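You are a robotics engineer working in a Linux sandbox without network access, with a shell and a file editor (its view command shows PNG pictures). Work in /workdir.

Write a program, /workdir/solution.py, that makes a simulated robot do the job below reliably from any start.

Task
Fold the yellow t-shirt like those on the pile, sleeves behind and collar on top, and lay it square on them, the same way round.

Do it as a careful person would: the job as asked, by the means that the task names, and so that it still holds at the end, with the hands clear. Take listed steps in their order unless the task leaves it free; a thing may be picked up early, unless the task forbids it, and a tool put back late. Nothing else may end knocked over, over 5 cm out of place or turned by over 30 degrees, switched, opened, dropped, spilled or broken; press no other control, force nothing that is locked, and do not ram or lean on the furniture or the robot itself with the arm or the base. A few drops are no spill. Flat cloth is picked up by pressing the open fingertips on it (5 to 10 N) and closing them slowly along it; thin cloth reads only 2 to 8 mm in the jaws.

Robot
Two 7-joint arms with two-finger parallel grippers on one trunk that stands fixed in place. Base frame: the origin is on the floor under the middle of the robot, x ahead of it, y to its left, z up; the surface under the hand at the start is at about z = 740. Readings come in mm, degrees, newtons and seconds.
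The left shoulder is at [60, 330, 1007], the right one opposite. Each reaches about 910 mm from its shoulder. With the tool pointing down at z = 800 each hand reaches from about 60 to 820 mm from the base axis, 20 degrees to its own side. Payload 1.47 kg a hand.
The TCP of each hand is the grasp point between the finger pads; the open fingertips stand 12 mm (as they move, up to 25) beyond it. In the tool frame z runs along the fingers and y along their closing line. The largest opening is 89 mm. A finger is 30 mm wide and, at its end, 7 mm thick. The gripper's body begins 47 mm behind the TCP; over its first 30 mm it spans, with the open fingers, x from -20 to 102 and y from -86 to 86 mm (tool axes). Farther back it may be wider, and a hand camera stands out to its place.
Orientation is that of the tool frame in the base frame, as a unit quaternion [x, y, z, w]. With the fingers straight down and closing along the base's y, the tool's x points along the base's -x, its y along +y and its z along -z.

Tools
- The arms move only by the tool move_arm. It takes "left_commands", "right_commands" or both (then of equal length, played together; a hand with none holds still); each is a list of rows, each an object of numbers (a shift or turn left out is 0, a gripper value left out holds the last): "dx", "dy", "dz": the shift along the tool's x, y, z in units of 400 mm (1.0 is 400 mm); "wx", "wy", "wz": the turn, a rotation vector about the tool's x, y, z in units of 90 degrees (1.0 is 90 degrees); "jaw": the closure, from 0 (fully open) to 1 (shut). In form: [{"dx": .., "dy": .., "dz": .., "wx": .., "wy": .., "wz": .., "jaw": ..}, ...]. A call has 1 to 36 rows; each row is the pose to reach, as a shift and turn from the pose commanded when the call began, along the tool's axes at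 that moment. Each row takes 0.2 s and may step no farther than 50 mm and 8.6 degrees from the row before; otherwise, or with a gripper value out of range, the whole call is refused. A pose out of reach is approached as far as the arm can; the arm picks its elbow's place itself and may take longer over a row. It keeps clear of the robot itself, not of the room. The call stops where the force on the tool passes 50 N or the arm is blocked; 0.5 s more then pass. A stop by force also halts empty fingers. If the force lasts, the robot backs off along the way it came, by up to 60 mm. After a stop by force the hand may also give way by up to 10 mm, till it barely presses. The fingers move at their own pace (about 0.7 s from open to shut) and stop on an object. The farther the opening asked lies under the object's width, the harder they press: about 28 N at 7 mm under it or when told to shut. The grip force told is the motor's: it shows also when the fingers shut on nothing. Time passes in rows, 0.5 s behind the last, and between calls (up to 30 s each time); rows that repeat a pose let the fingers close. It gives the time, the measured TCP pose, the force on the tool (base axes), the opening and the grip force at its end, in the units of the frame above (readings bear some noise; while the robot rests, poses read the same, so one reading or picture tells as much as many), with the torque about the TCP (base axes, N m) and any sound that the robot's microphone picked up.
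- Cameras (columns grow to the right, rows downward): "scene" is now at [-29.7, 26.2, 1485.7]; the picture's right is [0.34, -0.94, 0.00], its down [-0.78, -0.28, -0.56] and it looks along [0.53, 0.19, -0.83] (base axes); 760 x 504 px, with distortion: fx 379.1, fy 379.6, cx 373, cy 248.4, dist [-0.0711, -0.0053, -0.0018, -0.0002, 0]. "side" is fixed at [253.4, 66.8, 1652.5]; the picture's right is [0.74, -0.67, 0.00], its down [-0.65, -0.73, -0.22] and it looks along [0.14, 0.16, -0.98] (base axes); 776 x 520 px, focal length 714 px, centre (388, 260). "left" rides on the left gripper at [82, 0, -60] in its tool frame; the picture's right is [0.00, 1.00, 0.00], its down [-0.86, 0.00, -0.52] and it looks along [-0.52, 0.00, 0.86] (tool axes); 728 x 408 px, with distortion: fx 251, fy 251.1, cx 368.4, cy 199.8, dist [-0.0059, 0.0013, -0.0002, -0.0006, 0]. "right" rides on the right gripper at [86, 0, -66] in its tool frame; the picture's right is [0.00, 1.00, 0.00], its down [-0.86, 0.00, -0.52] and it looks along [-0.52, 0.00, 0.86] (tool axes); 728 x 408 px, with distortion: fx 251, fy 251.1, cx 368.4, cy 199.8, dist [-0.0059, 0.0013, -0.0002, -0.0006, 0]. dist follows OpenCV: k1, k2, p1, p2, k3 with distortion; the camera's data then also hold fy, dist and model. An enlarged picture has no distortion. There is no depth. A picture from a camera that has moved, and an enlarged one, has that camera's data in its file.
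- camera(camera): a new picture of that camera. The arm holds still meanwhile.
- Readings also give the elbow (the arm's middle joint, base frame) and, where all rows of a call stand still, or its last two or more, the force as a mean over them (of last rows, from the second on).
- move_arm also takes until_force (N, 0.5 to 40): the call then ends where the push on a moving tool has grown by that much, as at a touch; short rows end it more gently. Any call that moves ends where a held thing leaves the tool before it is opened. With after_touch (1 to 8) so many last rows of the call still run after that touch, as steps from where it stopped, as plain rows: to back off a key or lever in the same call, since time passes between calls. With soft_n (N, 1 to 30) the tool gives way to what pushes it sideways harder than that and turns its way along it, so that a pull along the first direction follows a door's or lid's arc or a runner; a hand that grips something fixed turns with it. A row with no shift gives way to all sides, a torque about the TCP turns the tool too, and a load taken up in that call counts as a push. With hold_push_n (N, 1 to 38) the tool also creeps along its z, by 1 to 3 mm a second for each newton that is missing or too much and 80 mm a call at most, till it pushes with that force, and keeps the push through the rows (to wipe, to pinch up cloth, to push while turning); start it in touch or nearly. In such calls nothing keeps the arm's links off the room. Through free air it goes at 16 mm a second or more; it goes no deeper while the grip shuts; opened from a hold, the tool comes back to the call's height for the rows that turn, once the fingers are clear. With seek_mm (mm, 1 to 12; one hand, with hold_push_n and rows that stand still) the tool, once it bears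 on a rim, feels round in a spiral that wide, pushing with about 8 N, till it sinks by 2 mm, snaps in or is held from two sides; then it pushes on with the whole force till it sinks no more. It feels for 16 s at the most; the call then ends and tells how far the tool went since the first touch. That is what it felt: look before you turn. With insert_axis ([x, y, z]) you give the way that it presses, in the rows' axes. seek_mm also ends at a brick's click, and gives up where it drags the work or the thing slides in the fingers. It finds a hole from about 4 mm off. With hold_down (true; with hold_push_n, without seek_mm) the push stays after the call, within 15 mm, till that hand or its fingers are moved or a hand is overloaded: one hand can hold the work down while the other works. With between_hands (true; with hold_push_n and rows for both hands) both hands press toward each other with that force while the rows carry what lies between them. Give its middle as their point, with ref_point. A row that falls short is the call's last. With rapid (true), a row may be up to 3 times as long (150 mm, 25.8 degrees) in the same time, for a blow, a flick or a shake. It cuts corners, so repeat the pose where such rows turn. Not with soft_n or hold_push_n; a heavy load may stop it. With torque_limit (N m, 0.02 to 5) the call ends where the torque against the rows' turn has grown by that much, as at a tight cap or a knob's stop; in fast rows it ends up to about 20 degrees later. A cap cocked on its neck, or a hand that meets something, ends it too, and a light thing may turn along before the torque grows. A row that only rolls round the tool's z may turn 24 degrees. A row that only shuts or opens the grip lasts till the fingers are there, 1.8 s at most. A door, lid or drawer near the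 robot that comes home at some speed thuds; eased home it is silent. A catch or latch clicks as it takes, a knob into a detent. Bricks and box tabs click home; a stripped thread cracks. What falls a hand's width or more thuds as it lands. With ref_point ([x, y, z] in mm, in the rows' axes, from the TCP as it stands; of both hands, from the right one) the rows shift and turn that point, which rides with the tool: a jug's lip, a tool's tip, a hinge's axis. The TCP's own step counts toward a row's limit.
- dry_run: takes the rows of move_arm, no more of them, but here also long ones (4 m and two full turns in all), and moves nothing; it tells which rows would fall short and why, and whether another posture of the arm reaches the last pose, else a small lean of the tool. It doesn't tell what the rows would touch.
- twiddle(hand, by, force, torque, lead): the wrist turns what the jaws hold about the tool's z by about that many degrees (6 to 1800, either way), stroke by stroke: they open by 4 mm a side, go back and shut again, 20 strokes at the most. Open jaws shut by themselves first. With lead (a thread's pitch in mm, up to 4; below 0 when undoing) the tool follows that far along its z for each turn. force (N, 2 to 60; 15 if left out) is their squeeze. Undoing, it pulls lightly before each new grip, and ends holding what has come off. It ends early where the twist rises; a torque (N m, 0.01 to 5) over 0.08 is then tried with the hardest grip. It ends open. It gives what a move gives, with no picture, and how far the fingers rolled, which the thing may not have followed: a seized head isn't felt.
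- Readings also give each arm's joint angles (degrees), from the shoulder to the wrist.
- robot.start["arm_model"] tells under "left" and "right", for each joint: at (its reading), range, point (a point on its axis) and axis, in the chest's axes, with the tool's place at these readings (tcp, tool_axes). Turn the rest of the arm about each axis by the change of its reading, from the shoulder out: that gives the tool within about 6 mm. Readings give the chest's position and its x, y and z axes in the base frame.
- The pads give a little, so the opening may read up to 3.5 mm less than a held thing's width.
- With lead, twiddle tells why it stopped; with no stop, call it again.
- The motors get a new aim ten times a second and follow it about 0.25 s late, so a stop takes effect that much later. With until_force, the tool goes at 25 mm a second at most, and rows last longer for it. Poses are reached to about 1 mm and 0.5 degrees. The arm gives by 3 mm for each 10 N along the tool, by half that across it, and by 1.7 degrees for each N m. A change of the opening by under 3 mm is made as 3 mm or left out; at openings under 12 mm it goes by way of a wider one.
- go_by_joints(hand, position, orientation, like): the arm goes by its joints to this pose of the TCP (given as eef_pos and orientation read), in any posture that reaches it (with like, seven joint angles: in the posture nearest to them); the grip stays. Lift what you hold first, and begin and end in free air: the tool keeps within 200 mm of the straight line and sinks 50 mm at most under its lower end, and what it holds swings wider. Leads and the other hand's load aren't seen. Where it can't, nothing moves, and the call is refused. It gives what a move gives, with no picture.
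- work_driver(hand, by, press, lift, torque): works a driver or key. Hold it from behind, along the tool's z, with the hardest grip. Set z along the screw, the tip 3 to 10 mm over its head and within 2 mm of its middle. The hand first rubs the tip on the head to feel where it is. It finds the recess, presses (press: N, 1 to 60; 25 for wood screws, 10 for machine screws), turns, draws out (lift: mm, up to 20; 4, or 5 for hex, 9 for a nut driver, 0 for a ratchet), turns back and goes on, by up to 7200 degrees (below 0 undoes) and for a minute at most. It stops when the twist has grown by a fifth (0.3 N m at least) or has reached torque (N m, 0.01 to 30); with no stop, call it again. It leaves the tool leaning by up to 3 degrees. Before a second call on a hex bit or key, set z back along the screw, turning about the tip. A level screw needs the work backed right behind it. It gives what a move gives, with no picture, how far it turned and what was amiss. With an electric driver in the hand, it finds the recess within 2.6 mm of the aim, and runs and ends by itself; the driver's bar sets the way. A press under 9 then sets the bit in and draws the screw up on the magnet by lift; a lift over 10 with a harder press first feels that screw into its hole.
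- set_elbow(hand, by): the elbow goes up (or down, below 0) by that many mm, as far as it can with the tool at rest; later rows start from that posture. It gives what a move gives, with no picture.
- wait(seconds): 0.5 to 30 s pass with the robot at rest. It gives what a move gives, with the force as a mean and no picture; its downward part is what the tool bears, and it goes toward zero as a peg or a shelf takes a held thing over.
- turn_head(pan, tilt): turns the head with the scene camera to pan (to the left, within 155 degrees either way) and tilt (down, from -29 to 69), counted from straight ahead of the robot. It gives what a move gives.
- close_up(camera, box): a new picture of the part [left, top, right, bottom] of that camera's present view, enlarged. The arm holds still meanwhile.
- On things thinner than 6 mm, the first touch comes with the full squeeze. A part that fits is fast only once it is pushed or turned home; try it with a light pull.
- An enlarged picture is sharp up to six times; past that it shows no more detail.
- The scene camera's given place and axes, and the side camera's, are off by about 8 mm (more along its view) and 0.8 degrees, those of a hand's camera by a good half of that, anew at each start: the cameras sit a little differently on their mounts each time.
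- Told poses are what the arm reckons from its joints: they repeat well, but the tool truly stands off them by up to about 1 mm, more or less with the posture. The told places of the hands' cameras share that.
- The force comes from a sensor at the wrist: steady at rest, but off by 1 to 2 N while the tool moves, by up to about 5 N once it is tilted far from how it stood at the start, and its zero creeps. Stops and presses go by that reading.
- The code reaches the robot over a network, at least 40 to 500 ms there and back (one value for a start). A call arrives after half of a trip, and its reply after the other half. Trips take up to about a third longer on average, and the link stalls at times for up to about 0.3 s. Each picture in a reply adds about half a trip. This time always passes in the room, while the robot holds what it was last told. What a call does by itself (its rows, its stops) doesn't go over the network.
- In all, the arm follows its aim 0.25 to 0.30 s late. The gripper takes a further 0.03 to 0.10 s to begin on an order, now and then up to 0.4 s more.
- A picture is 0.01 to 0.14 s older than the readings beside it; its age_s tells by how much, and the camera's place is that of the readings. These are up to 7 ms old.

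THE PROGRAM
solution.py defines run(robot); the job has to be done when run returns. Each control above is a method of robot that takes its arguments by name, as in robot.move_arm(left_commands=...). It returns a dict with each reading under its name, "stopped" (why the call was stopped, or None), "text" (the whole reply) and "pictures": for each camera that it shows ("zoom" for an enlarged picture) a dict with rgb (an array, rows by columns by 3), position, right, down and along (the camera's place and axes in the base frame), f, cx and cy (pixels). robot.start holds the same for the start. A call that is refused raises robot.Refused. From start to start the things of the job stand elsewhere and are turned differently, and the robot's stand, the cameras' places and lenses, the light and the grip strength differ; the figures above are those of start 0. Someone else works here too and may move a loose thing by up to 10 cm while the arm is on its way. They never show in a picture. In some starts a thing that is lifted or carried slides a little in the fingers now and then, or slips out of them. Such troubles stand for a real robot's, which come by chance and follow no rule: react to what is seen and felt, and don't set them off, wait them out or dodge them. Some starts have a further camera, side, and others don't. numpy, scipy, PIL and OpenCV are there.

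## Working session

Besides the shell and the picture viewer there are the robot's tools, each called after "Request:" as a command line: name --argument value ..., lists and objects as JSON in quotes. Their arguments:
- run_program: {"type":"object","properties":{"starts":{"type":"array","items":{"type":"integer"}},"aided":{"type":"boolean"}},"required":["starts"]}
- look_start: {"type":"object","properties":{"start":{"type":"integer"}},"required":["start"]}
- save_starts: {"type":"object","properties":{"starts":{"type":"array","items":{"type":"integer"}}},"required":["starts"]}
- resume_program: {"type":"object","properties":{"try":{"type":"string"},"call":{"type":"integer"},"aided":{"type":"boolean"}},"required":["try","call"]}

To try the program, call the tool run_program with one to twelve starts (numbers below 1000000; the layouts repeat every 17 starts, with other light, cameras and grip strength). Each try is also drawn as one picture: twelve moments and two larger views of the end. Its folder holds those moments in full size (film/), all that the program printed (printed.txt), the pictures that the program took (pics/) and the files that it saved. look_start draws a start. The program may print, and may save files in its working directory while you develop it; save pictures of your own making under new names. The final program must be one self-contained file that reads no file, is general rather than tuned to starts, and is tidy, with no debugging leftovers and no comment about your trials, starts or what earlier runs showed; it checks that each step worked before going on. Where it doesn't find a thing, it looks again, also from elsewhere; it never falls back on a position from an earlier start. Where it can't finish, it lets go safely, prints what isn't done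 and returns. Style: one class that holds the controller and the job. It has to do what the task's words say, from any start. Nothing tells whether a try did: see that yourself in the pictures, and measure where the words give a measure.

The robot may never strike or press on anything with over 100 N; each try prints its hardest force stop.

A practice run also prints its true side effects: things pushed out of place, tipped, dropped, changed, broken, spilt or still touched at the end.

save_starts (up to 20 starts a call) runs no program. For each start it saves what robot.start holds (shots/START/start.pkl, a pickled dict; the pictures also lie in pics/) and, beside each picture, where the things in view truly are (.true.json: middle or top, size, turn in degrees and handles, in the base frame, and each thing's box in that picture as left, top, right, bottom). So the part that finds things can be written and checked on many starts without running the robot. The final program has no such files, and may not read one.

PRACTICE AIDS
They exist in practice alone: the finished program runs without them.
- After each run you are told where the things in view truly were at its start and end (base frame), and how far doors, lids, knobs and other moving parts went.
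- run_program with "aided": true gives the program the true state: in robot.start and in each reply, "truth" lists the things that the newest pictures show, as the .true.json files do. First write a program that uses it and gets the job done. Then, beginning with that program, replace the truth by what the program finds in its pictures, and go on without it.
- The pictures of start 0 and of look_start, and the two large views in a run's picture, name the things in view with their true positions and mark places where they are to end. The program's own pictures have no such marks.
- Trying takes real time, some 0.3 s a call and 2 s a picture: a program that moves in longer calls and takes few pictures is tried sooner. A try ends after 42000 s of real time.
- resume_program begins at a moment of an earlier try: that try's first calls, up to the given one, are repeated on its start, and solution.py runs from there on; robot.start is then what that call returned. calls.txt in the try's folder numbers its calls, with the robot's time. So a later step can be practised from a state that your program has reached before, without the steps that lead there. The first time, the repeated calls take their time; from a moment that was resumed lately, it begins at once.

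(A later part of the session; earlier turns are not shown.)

View /workdir/dev/view/m.png

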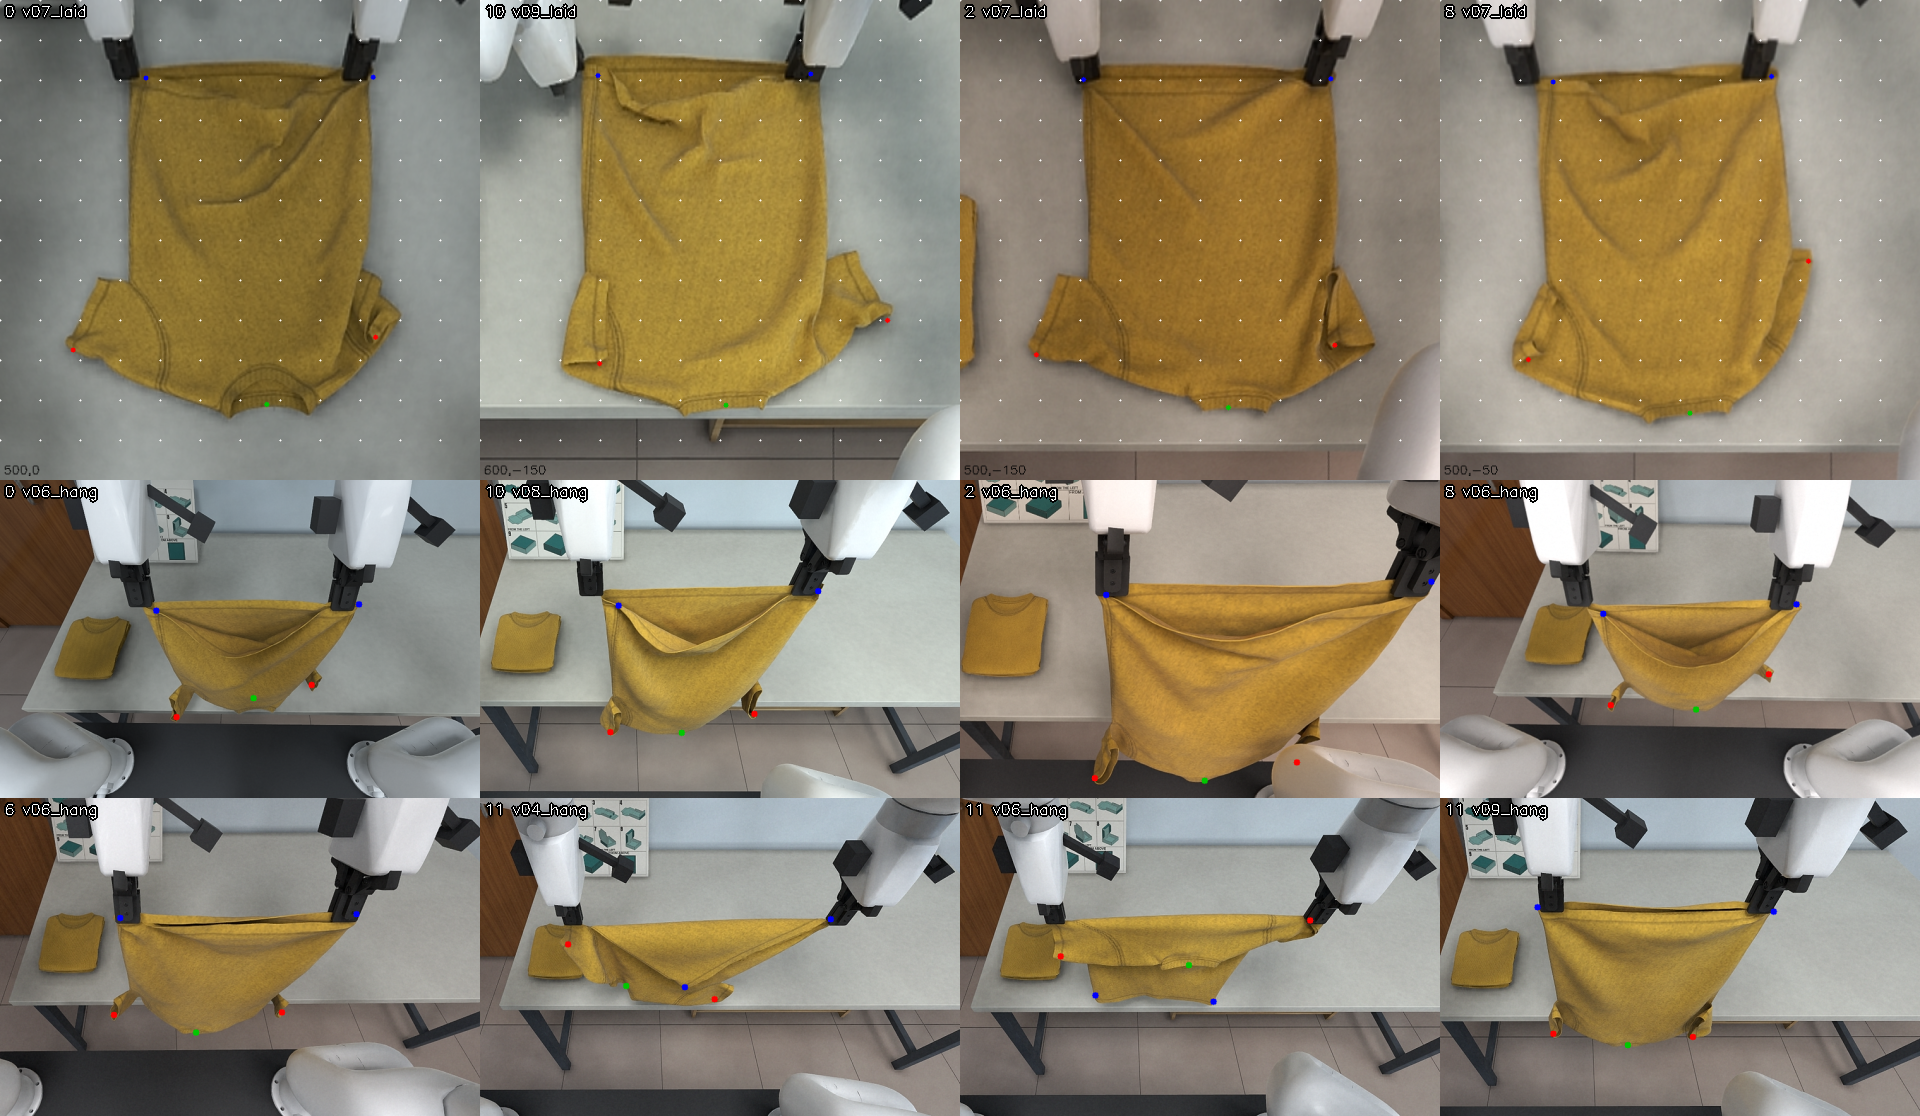

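```bash
cd /workdir; ls dev runs | head -100; wc -l dev/base.py dev/job.py dev/devtools.py; cat dev/base.py
```

```text
dev:
__pycache__
base.py
devtools.py
exp007.py
fake.py
ghost.py
job.py
kin.py
lib.py
lib2.py
meas.py
mont.py
placed.py
r012
seq.py
t_cal.py
t_fake.py
t_ghost.py
t_perc.py
t_tmpl.py
tops.py
view
views.py
vis.py

runs:
002_start3
003_start3
004_start2
004_start3
004_start5
004_start9
005_start0
005_start1
005_start10
005_start12
005_start13
005_start14
005_start16
005_start3
005_start4
005_start5
005_start7
005_start8
006_start0
006_start1
006_start10
006_start12
006_start13
006_start16
006_start2
006_start3
006_start4
006_start5
006_start7
006_start8
007_start0
007_start1
007_start10
007_start12
007_start13
007_start16
007_start2
007_start3
007_start4
007_start5
007_start7
007_start8
008_start1
009_start3
010_start1
011_start0
011_start1
011_start10
011_start11
011_start13
011_start14
011_start7
011_start8
012_start0
012_start1
012_start10
012_start11
012_start13
012_start14
012_start2
012_start3
012_start4
012_start6
012_start7
012_start8
013_start6
  409 dev/base.py
  379 dev/job.py
   43 dev/devtools.py
  831 total
"""Shake out a T-shirt, fold it like those on the pile and lay it on them.

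Lengths are in mm, angles in degrees, places in the base frame. A garment's pose is (x, y, heading):
the point between the tips of its collar, and the direction from its hem to its collar. Points of the
pattern are (across, down) from there.
"""
from types import SimpleNamespace

import cv2
import numpy as np
from scipy import ndimage
from scipy.optimize import least_squares
from scipy.spatial.transform import Rotation

HANDS = ("left", "right")
SIDE = {"left": 1, "right": -1}
OTHER = {"left": "right", "right": "left"}
SHOULDER = {hand: np.array([60.0, 330.0 * SIDE[hand], 1007.0]) for hand in HANDS}
FULL_GAP = 89.0
FINGERTIP = 24.6    # beyond the TCP, with the jaws nearly shut
WRIST = 247.0       # behind the TCP
WRIST_OFFSET = 76.0
LEAST_STRETCH = 185.0  # of an arm, shoulder to wrist
MOST_STRETCH = 612.0

HALF_WIDTH = 155.0
LENGTH = 445.0
PILE_HALF_WIDTH = 90.0
PILE_LENGTH = 218.0
PILE_HEIGHT = 42.0

CELL = 2.0
GRID_X = np.arange(130.0, 1100.0, CELL)
GRID_Y = np.arange(-850.0, 760.0, CELL)


def unit(vector):
    return np.asarray(vector, float) / np.linalg.norm(vector)


def azimuth(vector):
    return float(np.degrees(np.arctan2(vector[1], vector[0])))


def direction(angle):
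    return np.array([np.cos(np.radians(angle)), np.sin(np.radians(angle))])


def wrap(angle):
    return (angle + 180) % 360 - 180


def mirrored_line(*corners, spacing=6.0):
    """Points along a line of the pattern, and along its mirror image."""
    corners = np.array(corners, float)
    half = np.vstack([np.linspace(a, b, max(2, int(np.linalg.norm(b - a) / spacing)), endpoint=False)
                      for a, b in zip(corners, corners[1:])])
    return np.vstack([half, half * [-1, 1]])


COLLAR = ((0, 15), (25, 13), (42, 0), (54, 8))
SHIRT_OUTLINE = np.vstack([mirrored_line(*COLLAR, (127, 41)), mirrored_line((157, 200), (155, 370), spacing=9)])
HEM_OUTLINE = mirrored_line((0, 0), (150, 0), (155, 8), (155, 130))
FOLDED_OUTLINE = mirrored_line(*COLLAR, (88, 22), (91, 35), (87, 205), (75, 215), (0, 218))
FRONT_NECKLINE = mirrored_line((0, 67), (14, 65), (27, 59), (38, 49), (45, 38), spacing=3)


def place(pose, points):
    """Where points of the pattern lie for a garment in this pose."""
    points = np.asarray(points, float)
    return pose[:2] + points[..., :1] * direction(pose[2] + 90) - points[..., 1:] * direction(pose[2])


def unplace(pose, points):
    offset = np.asarray(points, float) - pose[:2]
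    return np.stack([offset @ direction(pose[2] + 90), -offset @ direction(pose[2])], -1)


def at_height(points, z):
    points = np.asarray(points, float)
    return np.concatenate([points, np.full(points.shape[:-1] + (1,), float(z))], -1)


def project(picture, points):
    offset = np.asarray(points, float) - picture["position"]
    depth = offset @ picture["along"]
    depth = np.where(depth > 1, depth, np.nan)
    x, y = offset @ picture["right"] / depth, offset @ picture["down"] / depth
    if picture.get("dist") is not None:
        k1, k2, p1, p2, k3 = picture["dist"]
        r2 = x * x + y * y
        gain = np.where(r2 < 3.2, 1 + k1 * r2 + k2 * r2 ** 2 + k3 * r2 ** 3, np.nan)
        x, y = (x * gain + 2 * p1 * x * y + p2 * (r2 + 2 * x * x),
                y * gain + p1 * (r2 + 2 * y * y) + 2 * p2 * x * y)
    return np.stack([picture["cx"] + picture["f"] * x, picture["cy"] + picture.get("fy", picture["f"]) * y], -1)


def resample(picture, points):
    """The colours that a picture shows at a grid of points; black outside it."""
    pixels = np.nan_to_num(project(picture, points), nan=-9).astype(np.float32)
    return cv2.remap(np.ascontiguousarray(picture["rgb"]), pixels[..., 0], pixels[..., 1], cv2.INTER_LINEAR)


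def remounted(picture, error):
    """The picture with its camera shifted and turned along its own axes."""
    axes = np.array([picture[key] for key in ("right", "down", "along")]).T
    turned = axes @ Rotation.from_rotvec(error[3:], degrees=True).as_matrix()
    return dict(picture, position=picture["position"] + axes @ error[:3],
                right=turned[:, 0], down=turned[:, 1], along=turned[:, 2])


def find_fingertips(picture, tip, turn):
    """The pixel at which the shut fingertips' end shows, and how well they match there."""
    corners = np.array([[x, y, z] for x in (-15, 15) for y in (-7, 7) for z in (-22, 0)])
    expected = project(picture, tip)
    scale = picture["f"] / np.linalg.norm(tip - picture["position"])
    half = int(40 * scale)
    outline = project(picture, tip + turn.apply(corners)) - expected + half
    shape = np.zeros((2 * half, 2 * half), np.uint8)
    cv2.fillConvexPoly(shape, cv2.convexHull(np.round(outline * 8).astype(np.int32)), 1, shift=3)
    end = np.arange(2 * half)[:, None] > outline[:, 1].max() - 14 * scale
    inside = end & (shape > 0) & (cv2.distanceTransform(shape, cv2.DIST_L2, 5) < 4 * scale)
    around = end & (shape == 0) & (cv2.distanceTransform(1 - shape, cv2.DIST_L2, 5) < 4 * scale)
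    light = cv2.GaussianBlur(picture["rgb"], (0, 0), 1).max(2).astype(np.float32)
    dark = np.clip(2 - light / (0.35 * np.percentile(light, 70)), 0, 1).astype(np.float32)
    match = cv2.matchTemplate(dark, (inside / inside.sum() - around / around.sum()).astype(np.float32), cv2.TM_CCORR)
    rows, columns = np.indices(match.shape) + half
    match[np.hypot(columns - expected[0], rows - expected[1]) > 50 * scale] = -1
    best = np.unravel_index(match.argmax(), match.shape)
    return np.array([columns[best], rows[best]], float), float(match[best])


def yellow(colours):
    hsv = cv2.cvtColor(cv2.GaussianBlur(colours, (0, 0), 0.6), cv2.COLOR_RGB2HSV)
    mask = (hsv[..., 0] >= 16) & (hsv[..., 0] <= 32) & (hsv[..., 1] > 120) & (hsv[..., 2] > 25)
    return ndimage.binary_opening(mask, np.ones((2, 2)))


def table_grid(z):
    return at_height(np.stack(np.meshgrid(GRID_X, GRID_Y, indexing="ij"), -1), z)


def patches(mask, least=4000):
    """The connected parts of a mask of the table, largest first."""
    labels, _ = ndimage.label(mask)
    areas = np.bincount(labels.ravel())[1:] * CELL ** 2
    found = []
    for label in np.argsort(-areas)[:np.sum(areas > least)] + 1:
        part = ndimage.binary_fill_holes(labels == label).astype(np.uint8)
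        rows, columns = np.nonzero(part)
        outside = cv2.distanceTransform(1 - part, cv2.DIST_L2, 5) - cv2.distanceTransform(part, cv2.DIST_L2, 5)
        found.append(SimpleNamespace(points=np.c_[GRID_X[rows], GRID_Y[columns]], area=len(rows) * CELL ** 2,
                                     outside=(outside - 0.5 * np.sign(outside)) * CELL))
    return found


def beyond_edge(patch, points):
    """How far points lie outside a patch (below 0: inside it)."""
    cells = (np.asarray(points) - [GRID_X[0], GRID_Y[0]]) / CELL
    return ndimage.map_coordinates(patch.outside, np.moveaxis(cells, -1, 0), order=1, mode="nearest")


def fit_outline(patch, outline, headings=range(0, 360, 6), near=None, foot=None):
    """The pose in which an outline best follows a patch's edge, and the share of it that does.

    For a thick thing, foot tells where the points under the outline show.
    """
    def misfit(pose):
        points = place(pose, outline)
        off = beyond_edge(patch, points)
        return off if foot is None else np.maximum(off, beyond_edge(patch, foot(points)))

    points, guesses = patch.points[::7], [] if near is None else [near]
    for heading in headings:
        across, down = unplace(np.array([0, 0, heading]), points).T
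        top = down.min()
        for rows in (down < top + 25, down < top + 110, down > top + outline[:, 1].max() - 60):
            if rows.any():
                middle = (across[rows].min() + across[rows].max()) / 2
                guesses.append(np.r_[place(np.array([0, 0, heading]), (middle, top)), heading])
    guesses.sort(key=lambda pose: np.minimum(abs(misfit(pose)), 25).mean())
    fits = []
    for pose in guesses[:6]:
        for slack in (10, 3):
            pose = least_squares(misfit, pose, loss="cauchy", f_scale=slack, x_scale=[1, 1, 0.3], max_nfev=12).x
        fits.append((pose, float(np.mean(abs(misfit(pose)) < 6)), np.minimum(abs(misfit(pose)), 12).mean()))
    return min(fits, key=lambda fit: fit[2])[:2]


def neckline(picture, pose, z):
    """How clearly the seam of the deep front neckline shows, and how far off its place in the pattern."""
    grid = np.stack(np.meshgrid(np.arange(-80.0, 81), np.arange(0.0, 100), indexing="ij"), -1)
    light = resample(picture, at_height(place(pose, grid), z)).astype(np.float32)[..., :2].sum(-1) + 1
    lines = np.clip(1 - cv2.GaussianBlur(light, (0, 0), 1.2) / cv2.GaussianBlur(light, (0, 0), 5), -0.05, 0.08)
    shifts = np.array([(across, down) for across in range(-24, 25, 2) for down in range(-10, 15)])
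    cells = np.round(FRONT_NECKLINE + shifts[:, None] + [80, 0]).astype(int)
    strength = np.percentile(lines[cells[..., 0], cells[..., 1]], 30, axis=1)
    return float(strength.max()), shifts[strength.argmax()]


def tip_of(points, outward, inset=14):
    """A point just inside the corner that lies farthest this way, and the direction in which that corner points."""
    end = points[np.argmax(points @ outward)]
    distance = np.linalg.norm(points - end, axis=1)
    way = unit(end - points[distance < 45].mean(0))
    near = points[distance < 28]
    reach = (near @ way).max()
    middle = near[near @ way > reach - 2 * inset].mean(0)
    return middle + way * (reach - inset - middle @ way), azimuth(way)


def edge_of(points, through, outward):
    """Where a finger-wide lane through a point, followed in this direction, leaves the cloth."""
    offset = points - through
    lane = offset[abs(offset @ direction(outward + 90)) < 11] @ direction(outward)
    if len(lane) < 20:
        return None
    return through + direction(outward) * (np.sort(lane)[-6] + CELL / 2)


def tool_turn(camera_side, lean):
    """The tool with its camera at this azimuth and its fingers leaning by a level vector of degrees."""
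    upright = Rotation.from_euler("xz", [180, camera_side], degrees=True)
    return Rotation.from_rotvec([lean[1], -lean[0], 0], degrees=True) * upright


def arm_stretch(hand, tip, turn):
    """The distance from shoulder to wrist, and the roll of the last joint."""
    x, y, z = turn.as_matrix().T
    reach = tip - (FINGERTIP + WRIST) * z - SHOULDER[hand]
    across = reach - (reach @ z) * z
    return np.hypot(reach @ z, np.linalg.norm(across) - WRIST_OFFSET), azimuth((across @ x, across @ y))


def within_reach(hand, tip, camera_side, lean):
    """The lean, with as much more of it from or to the shoulder as the arm needs to get there."""
    def stretch(lean):
        return arm_stretch(hand, tip, tool_turn(camera_side, lean))[0]

    cramped = stretch(lean) < LEAST_STRETCH
    way = unit((tip - SHOULDER[hand])[:2]) * (-1 if cramped else 1)
    extra = 0.0
    for step in (8, 2, 0.5):
        while extra < 85 and (stretch(lean + extra * way) < LEAST_STRETCH if cramped
                              else stretch(lean + extra * way) > MOST_STRETCH):
            extra += step
        extra = max(0.0, extra - step)
    return lean + extra * way


def tip_drop(turn, gap):
    """How far the lowest corner of the fingertips lies under their middle."""
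    x, y, _ = turn.as_matrix().T
    return 13 * abs(x[2]) + (gap / 2 + 5) * abs(y[2])


class Controller:
    def __init__(self, robot):
        self.robot = robot
        self.state = dict(robot.start)
        self.table = 740.0
        self.aim = {}
        self.mount = np.zeros(6)
        self.scene = None

    # ---- arms ----

    def call(self, control, **arguments):
        reply = getattr(self.robot, control)(**arguments)
        self.state.update(reply)
        return reply

    def turn(self, hand):
        return Rotation.from_quat(self.state[hand + "_orientation"])

    def tip(self, hand):
        return self.state[hand + "_eef_pos"] + self.turn(hand).apply([0, 0, FINGERTIP])

    def holds(self, *hands):
        return all(0.6 < self.state[hand + "_finger_gap"] < 20 and self.aim[hand]["gap"] == 0 for hand in hands)

    def pose_for(self, hand, aim):
        """TCP, turn and gap for an aim; its height is that of the fingertips' lowest corner over the table."""
        tip = np.r_[aim["xy"], self.table + aim["z"]]
        turn = tool_turn(aim["side"], aim["lean"])
        return tip + [0, 0, tip_drop(turn, aim["gap"])] - turn.apply([0, 0, FINGERTIP]), turn, aim["gap"]

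    def resolved(self, hand, aim, change):
        aim = dict(aim, **change)
        aim["xy"], aim["lean"] = np.array(aim["xy"], float), np.array(aim["lean"], float)
        away = azimuth(aim["xy"] - SHOULDER[hand][:2])
        aim["side"] = away + wrap(aim["side"] - away)
        aim["lean"] = within_reach(hand, np.r_[aim["xy"], self.table + aim["z"] + 6], aim["side"], aim["lean"])
        return aim

    def plan(self, legs):
        """Rows for each hand. A leg gives changes of the hands' aims, and may give a step length and least rows."""
        hands = [hand for hand in HANDS if any(hand in leg for leg in legs)]
        aims = {hand: self.aim[hand] for hand in hands}
        rows = {hand: [] for hand in hands}
        for leg in legs:
            step = leg.get("step", 45)
            ends = {hand: self.resolved(hand, aims[hand], leg.get(hand, {})) for hand in hands}
            count = leg.get("rows", 1)
            while True:
                paths = {hand: [self.pose_for(hand, {key: aims[hand][key] + (end - aims[hand][key]) * k / count
                                                     for key, end in ends[hand].items()}) for k in range(count + 1)]
                         for hand in hands}
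                load = max(max(np.linalg.norm(a[0] - b[0]) / min(2 * step, 135),
                               np.linalg.norm(a[0] + a[1].apply([0, 0, FINGERTIP]) - b[0] - b[1].apply([0, 0, FINGERTIP])) / step,
                               np.degrees((a[1].inv() * b[1]).magnitude()) / (20 if step > 60 else 14))
                           for path in paths.values() for a, b in zip(path, path[1:]))
                if load <= 1:
                    break
                count = max(count + 1, int(count * load))
            for hand in hands:
                rows[hand] += paths[hand][1:]
            aims = ends
        return rows, aims

    def commands(self, rows):
        commands = {}
        for hand, poses in rows.items():
            origin, back = np.array(self.state[hand + "_eef_pos"]), self.turn(hand).inv()
            commands[hand + "_commands"] = [
                dict(zip(("dx", "dy", "dz", "wx", "wy", "wz", "jaw"),
                         np.r_[back.apply(tcp - origin) / 400, (back * turn).as_rotvec(degrees=True) / 90,
                               np.clip(1 - gap / FULL_GAP, 0, 1)].tolist())) for tcp, turn, gap in poses]
        return commands

    def take_stock(self, hand):
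        """Sets the aim to where the hand is."""
        turn, tip, aim = self.turn(hand), self.tip(hand), self.aim[hand]
        fingers = turn.apply([0, 0, 1])
        lean = fingers[:2] / max(np.linalg.norm(fingers[:2]), 1e-9) * np.degrees(np.arccos(np.clip(-fingers[2], -1, 1)))
        side = azimuth(((tool_turn(0, lean) * tool_turn(0, (0, 0)).inv()).inv() * turn).apply([1, 0, 0]))
        self.aim[hand] = dict(xy=tip[:2], z=tip[2] - self.table - tip_drop(turn, aim["gap"]),
                              side=aim["side"] + wrap(side - aim["side"]), lean=lean, gap=aim["gap"])

    def go(self, *legs, **options):
        """Plays the legs; true if the hands got to their ends."""
        rows, aims = self.plan(legs)
        count = len(next(iter(rows.values())))
        share = int(np.ceil(count / np.ceil(count / 30)))
        for first in range(0, count, share):
            part = {hand: poses[first:first + share] for hand, poses in rows.items()}
            try:
                stopped = self.call("move_arm", **self.commands(part), **(options or {"rapid": True}))["stopped"]
            except self.robot.Refused:
                stopped = self.call("wait", seconds=0.5) is not None
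            if stopped:
                break
        self.aim.update(aims)
        missed = [hand for hand in rows if np.linalg.norm(self.state[hand + "_eef_pos"] - rows[hand][-1][0]) > 8]
        for hand in rows:
            if stopped or options or hand in missed:
                self.aim[hand]["gap"] = part[hand][-1][2]
                self.take_stock(hand)
        return not stopped and not missed

    def go_by_joints(self, hand, **aim):
        """Takes a hand to an aim in a posture with the elbow up and the wrist in the middle of its range."""
        aim = self.resolved(hand, dict(side=0.0, lean=(0, 0), gap=self.aim.get(hand, {}).get("gap", FULL_GAP)), aim)
        tcp, turn, _ = self.pose_for(hand, aim)
        away = azimuth(tcp - SHOULDER[hand])
        like = [-SIDE[hand] * away, 0, 0, 100, 0, 80, -SIDE[hand] * wrap(away - aim["side"])]
        self.call("go_by_joints", hand=hand, position=tcp.tolist(), orientation=turn.as_quat().tolist(), like=like)
        self.aim[hand] = aim

    # ---- eyes ----

    def picture(self, points=None):
        """A picture of the head's camera, enlarged to these points if any are given."""
        if points is None:
            self.scene = self.call("camera", camera="scene")["pictures"]["scene"]
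            return remounted(self.scene, self.mount)
        height, width = self.scene["rgb"].shape[:2]
        pixels = project(remounted(self.scene, self.mount), points).reshape(-1, 2)
        low = np.clip(np.nanmin(pixels, 0), 0, [width - 60, height - 40])
        high = np.clip(np.nanmax(pixels, 0), low + [60, 40], [width, height])
        box = np.r_[low, high].astype(int).tolist()
        return remounted(self.call("close_up", camera="scene", box=box)["pictures"]["zoom"], self.mount)

    def face(self, pan, tilt):
        self.call("turn_head", pan=float(pan), tilt=float(tilt))
        return self.picture()

    def calibrate(self):
        """Finds how the head's camera sits on its mount, from where it sees the fingertips."""
        sightings = []
        for spots in (((600, 200, 165), (520, -500, 135)), ((520, 50, 185), (680, -400, 135)),
                      ((500, 100, 285), (450, -300, 285))):
            self.go({"step": 120, **{hand: dict(xy=spot[:2], z=spot[2], gap=0) for hand, spot in zip(HANDS, spots)}},
                    {"rows": 1})
            for hand in HANDS:
                tip = self.tip(hand)
                margin = 42 * np.linalg.norm(tip - self.scene["position"]) / self.scene["f"]
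                picture = self.picture([tip + sign * margin * (1.5 * self.scene["right"] + self.scene["down"])
                                        for sign in (-1, 1)])
                pixel, match = find_fingertips(picture, tip, self.turn(hand))
                if match > 0.6:
                    sightings.append((picture, tip, pixel))

        def misfit(error):
            seen = [(project(remounted(picture, error), tip) - pixel) * np.linalg.norm(tip - picture["position"])
                    / picture["f"] / 0.7 for picture, tip, pixel in sightings]
            return np.concatenate(seen + [error / [8, 8, 8, 0.8, 0.8, 0.8]])

        self.mount = least_squares(misfit, np.zeros(6), loss="soft_l1", f_scale=2.0).x
```

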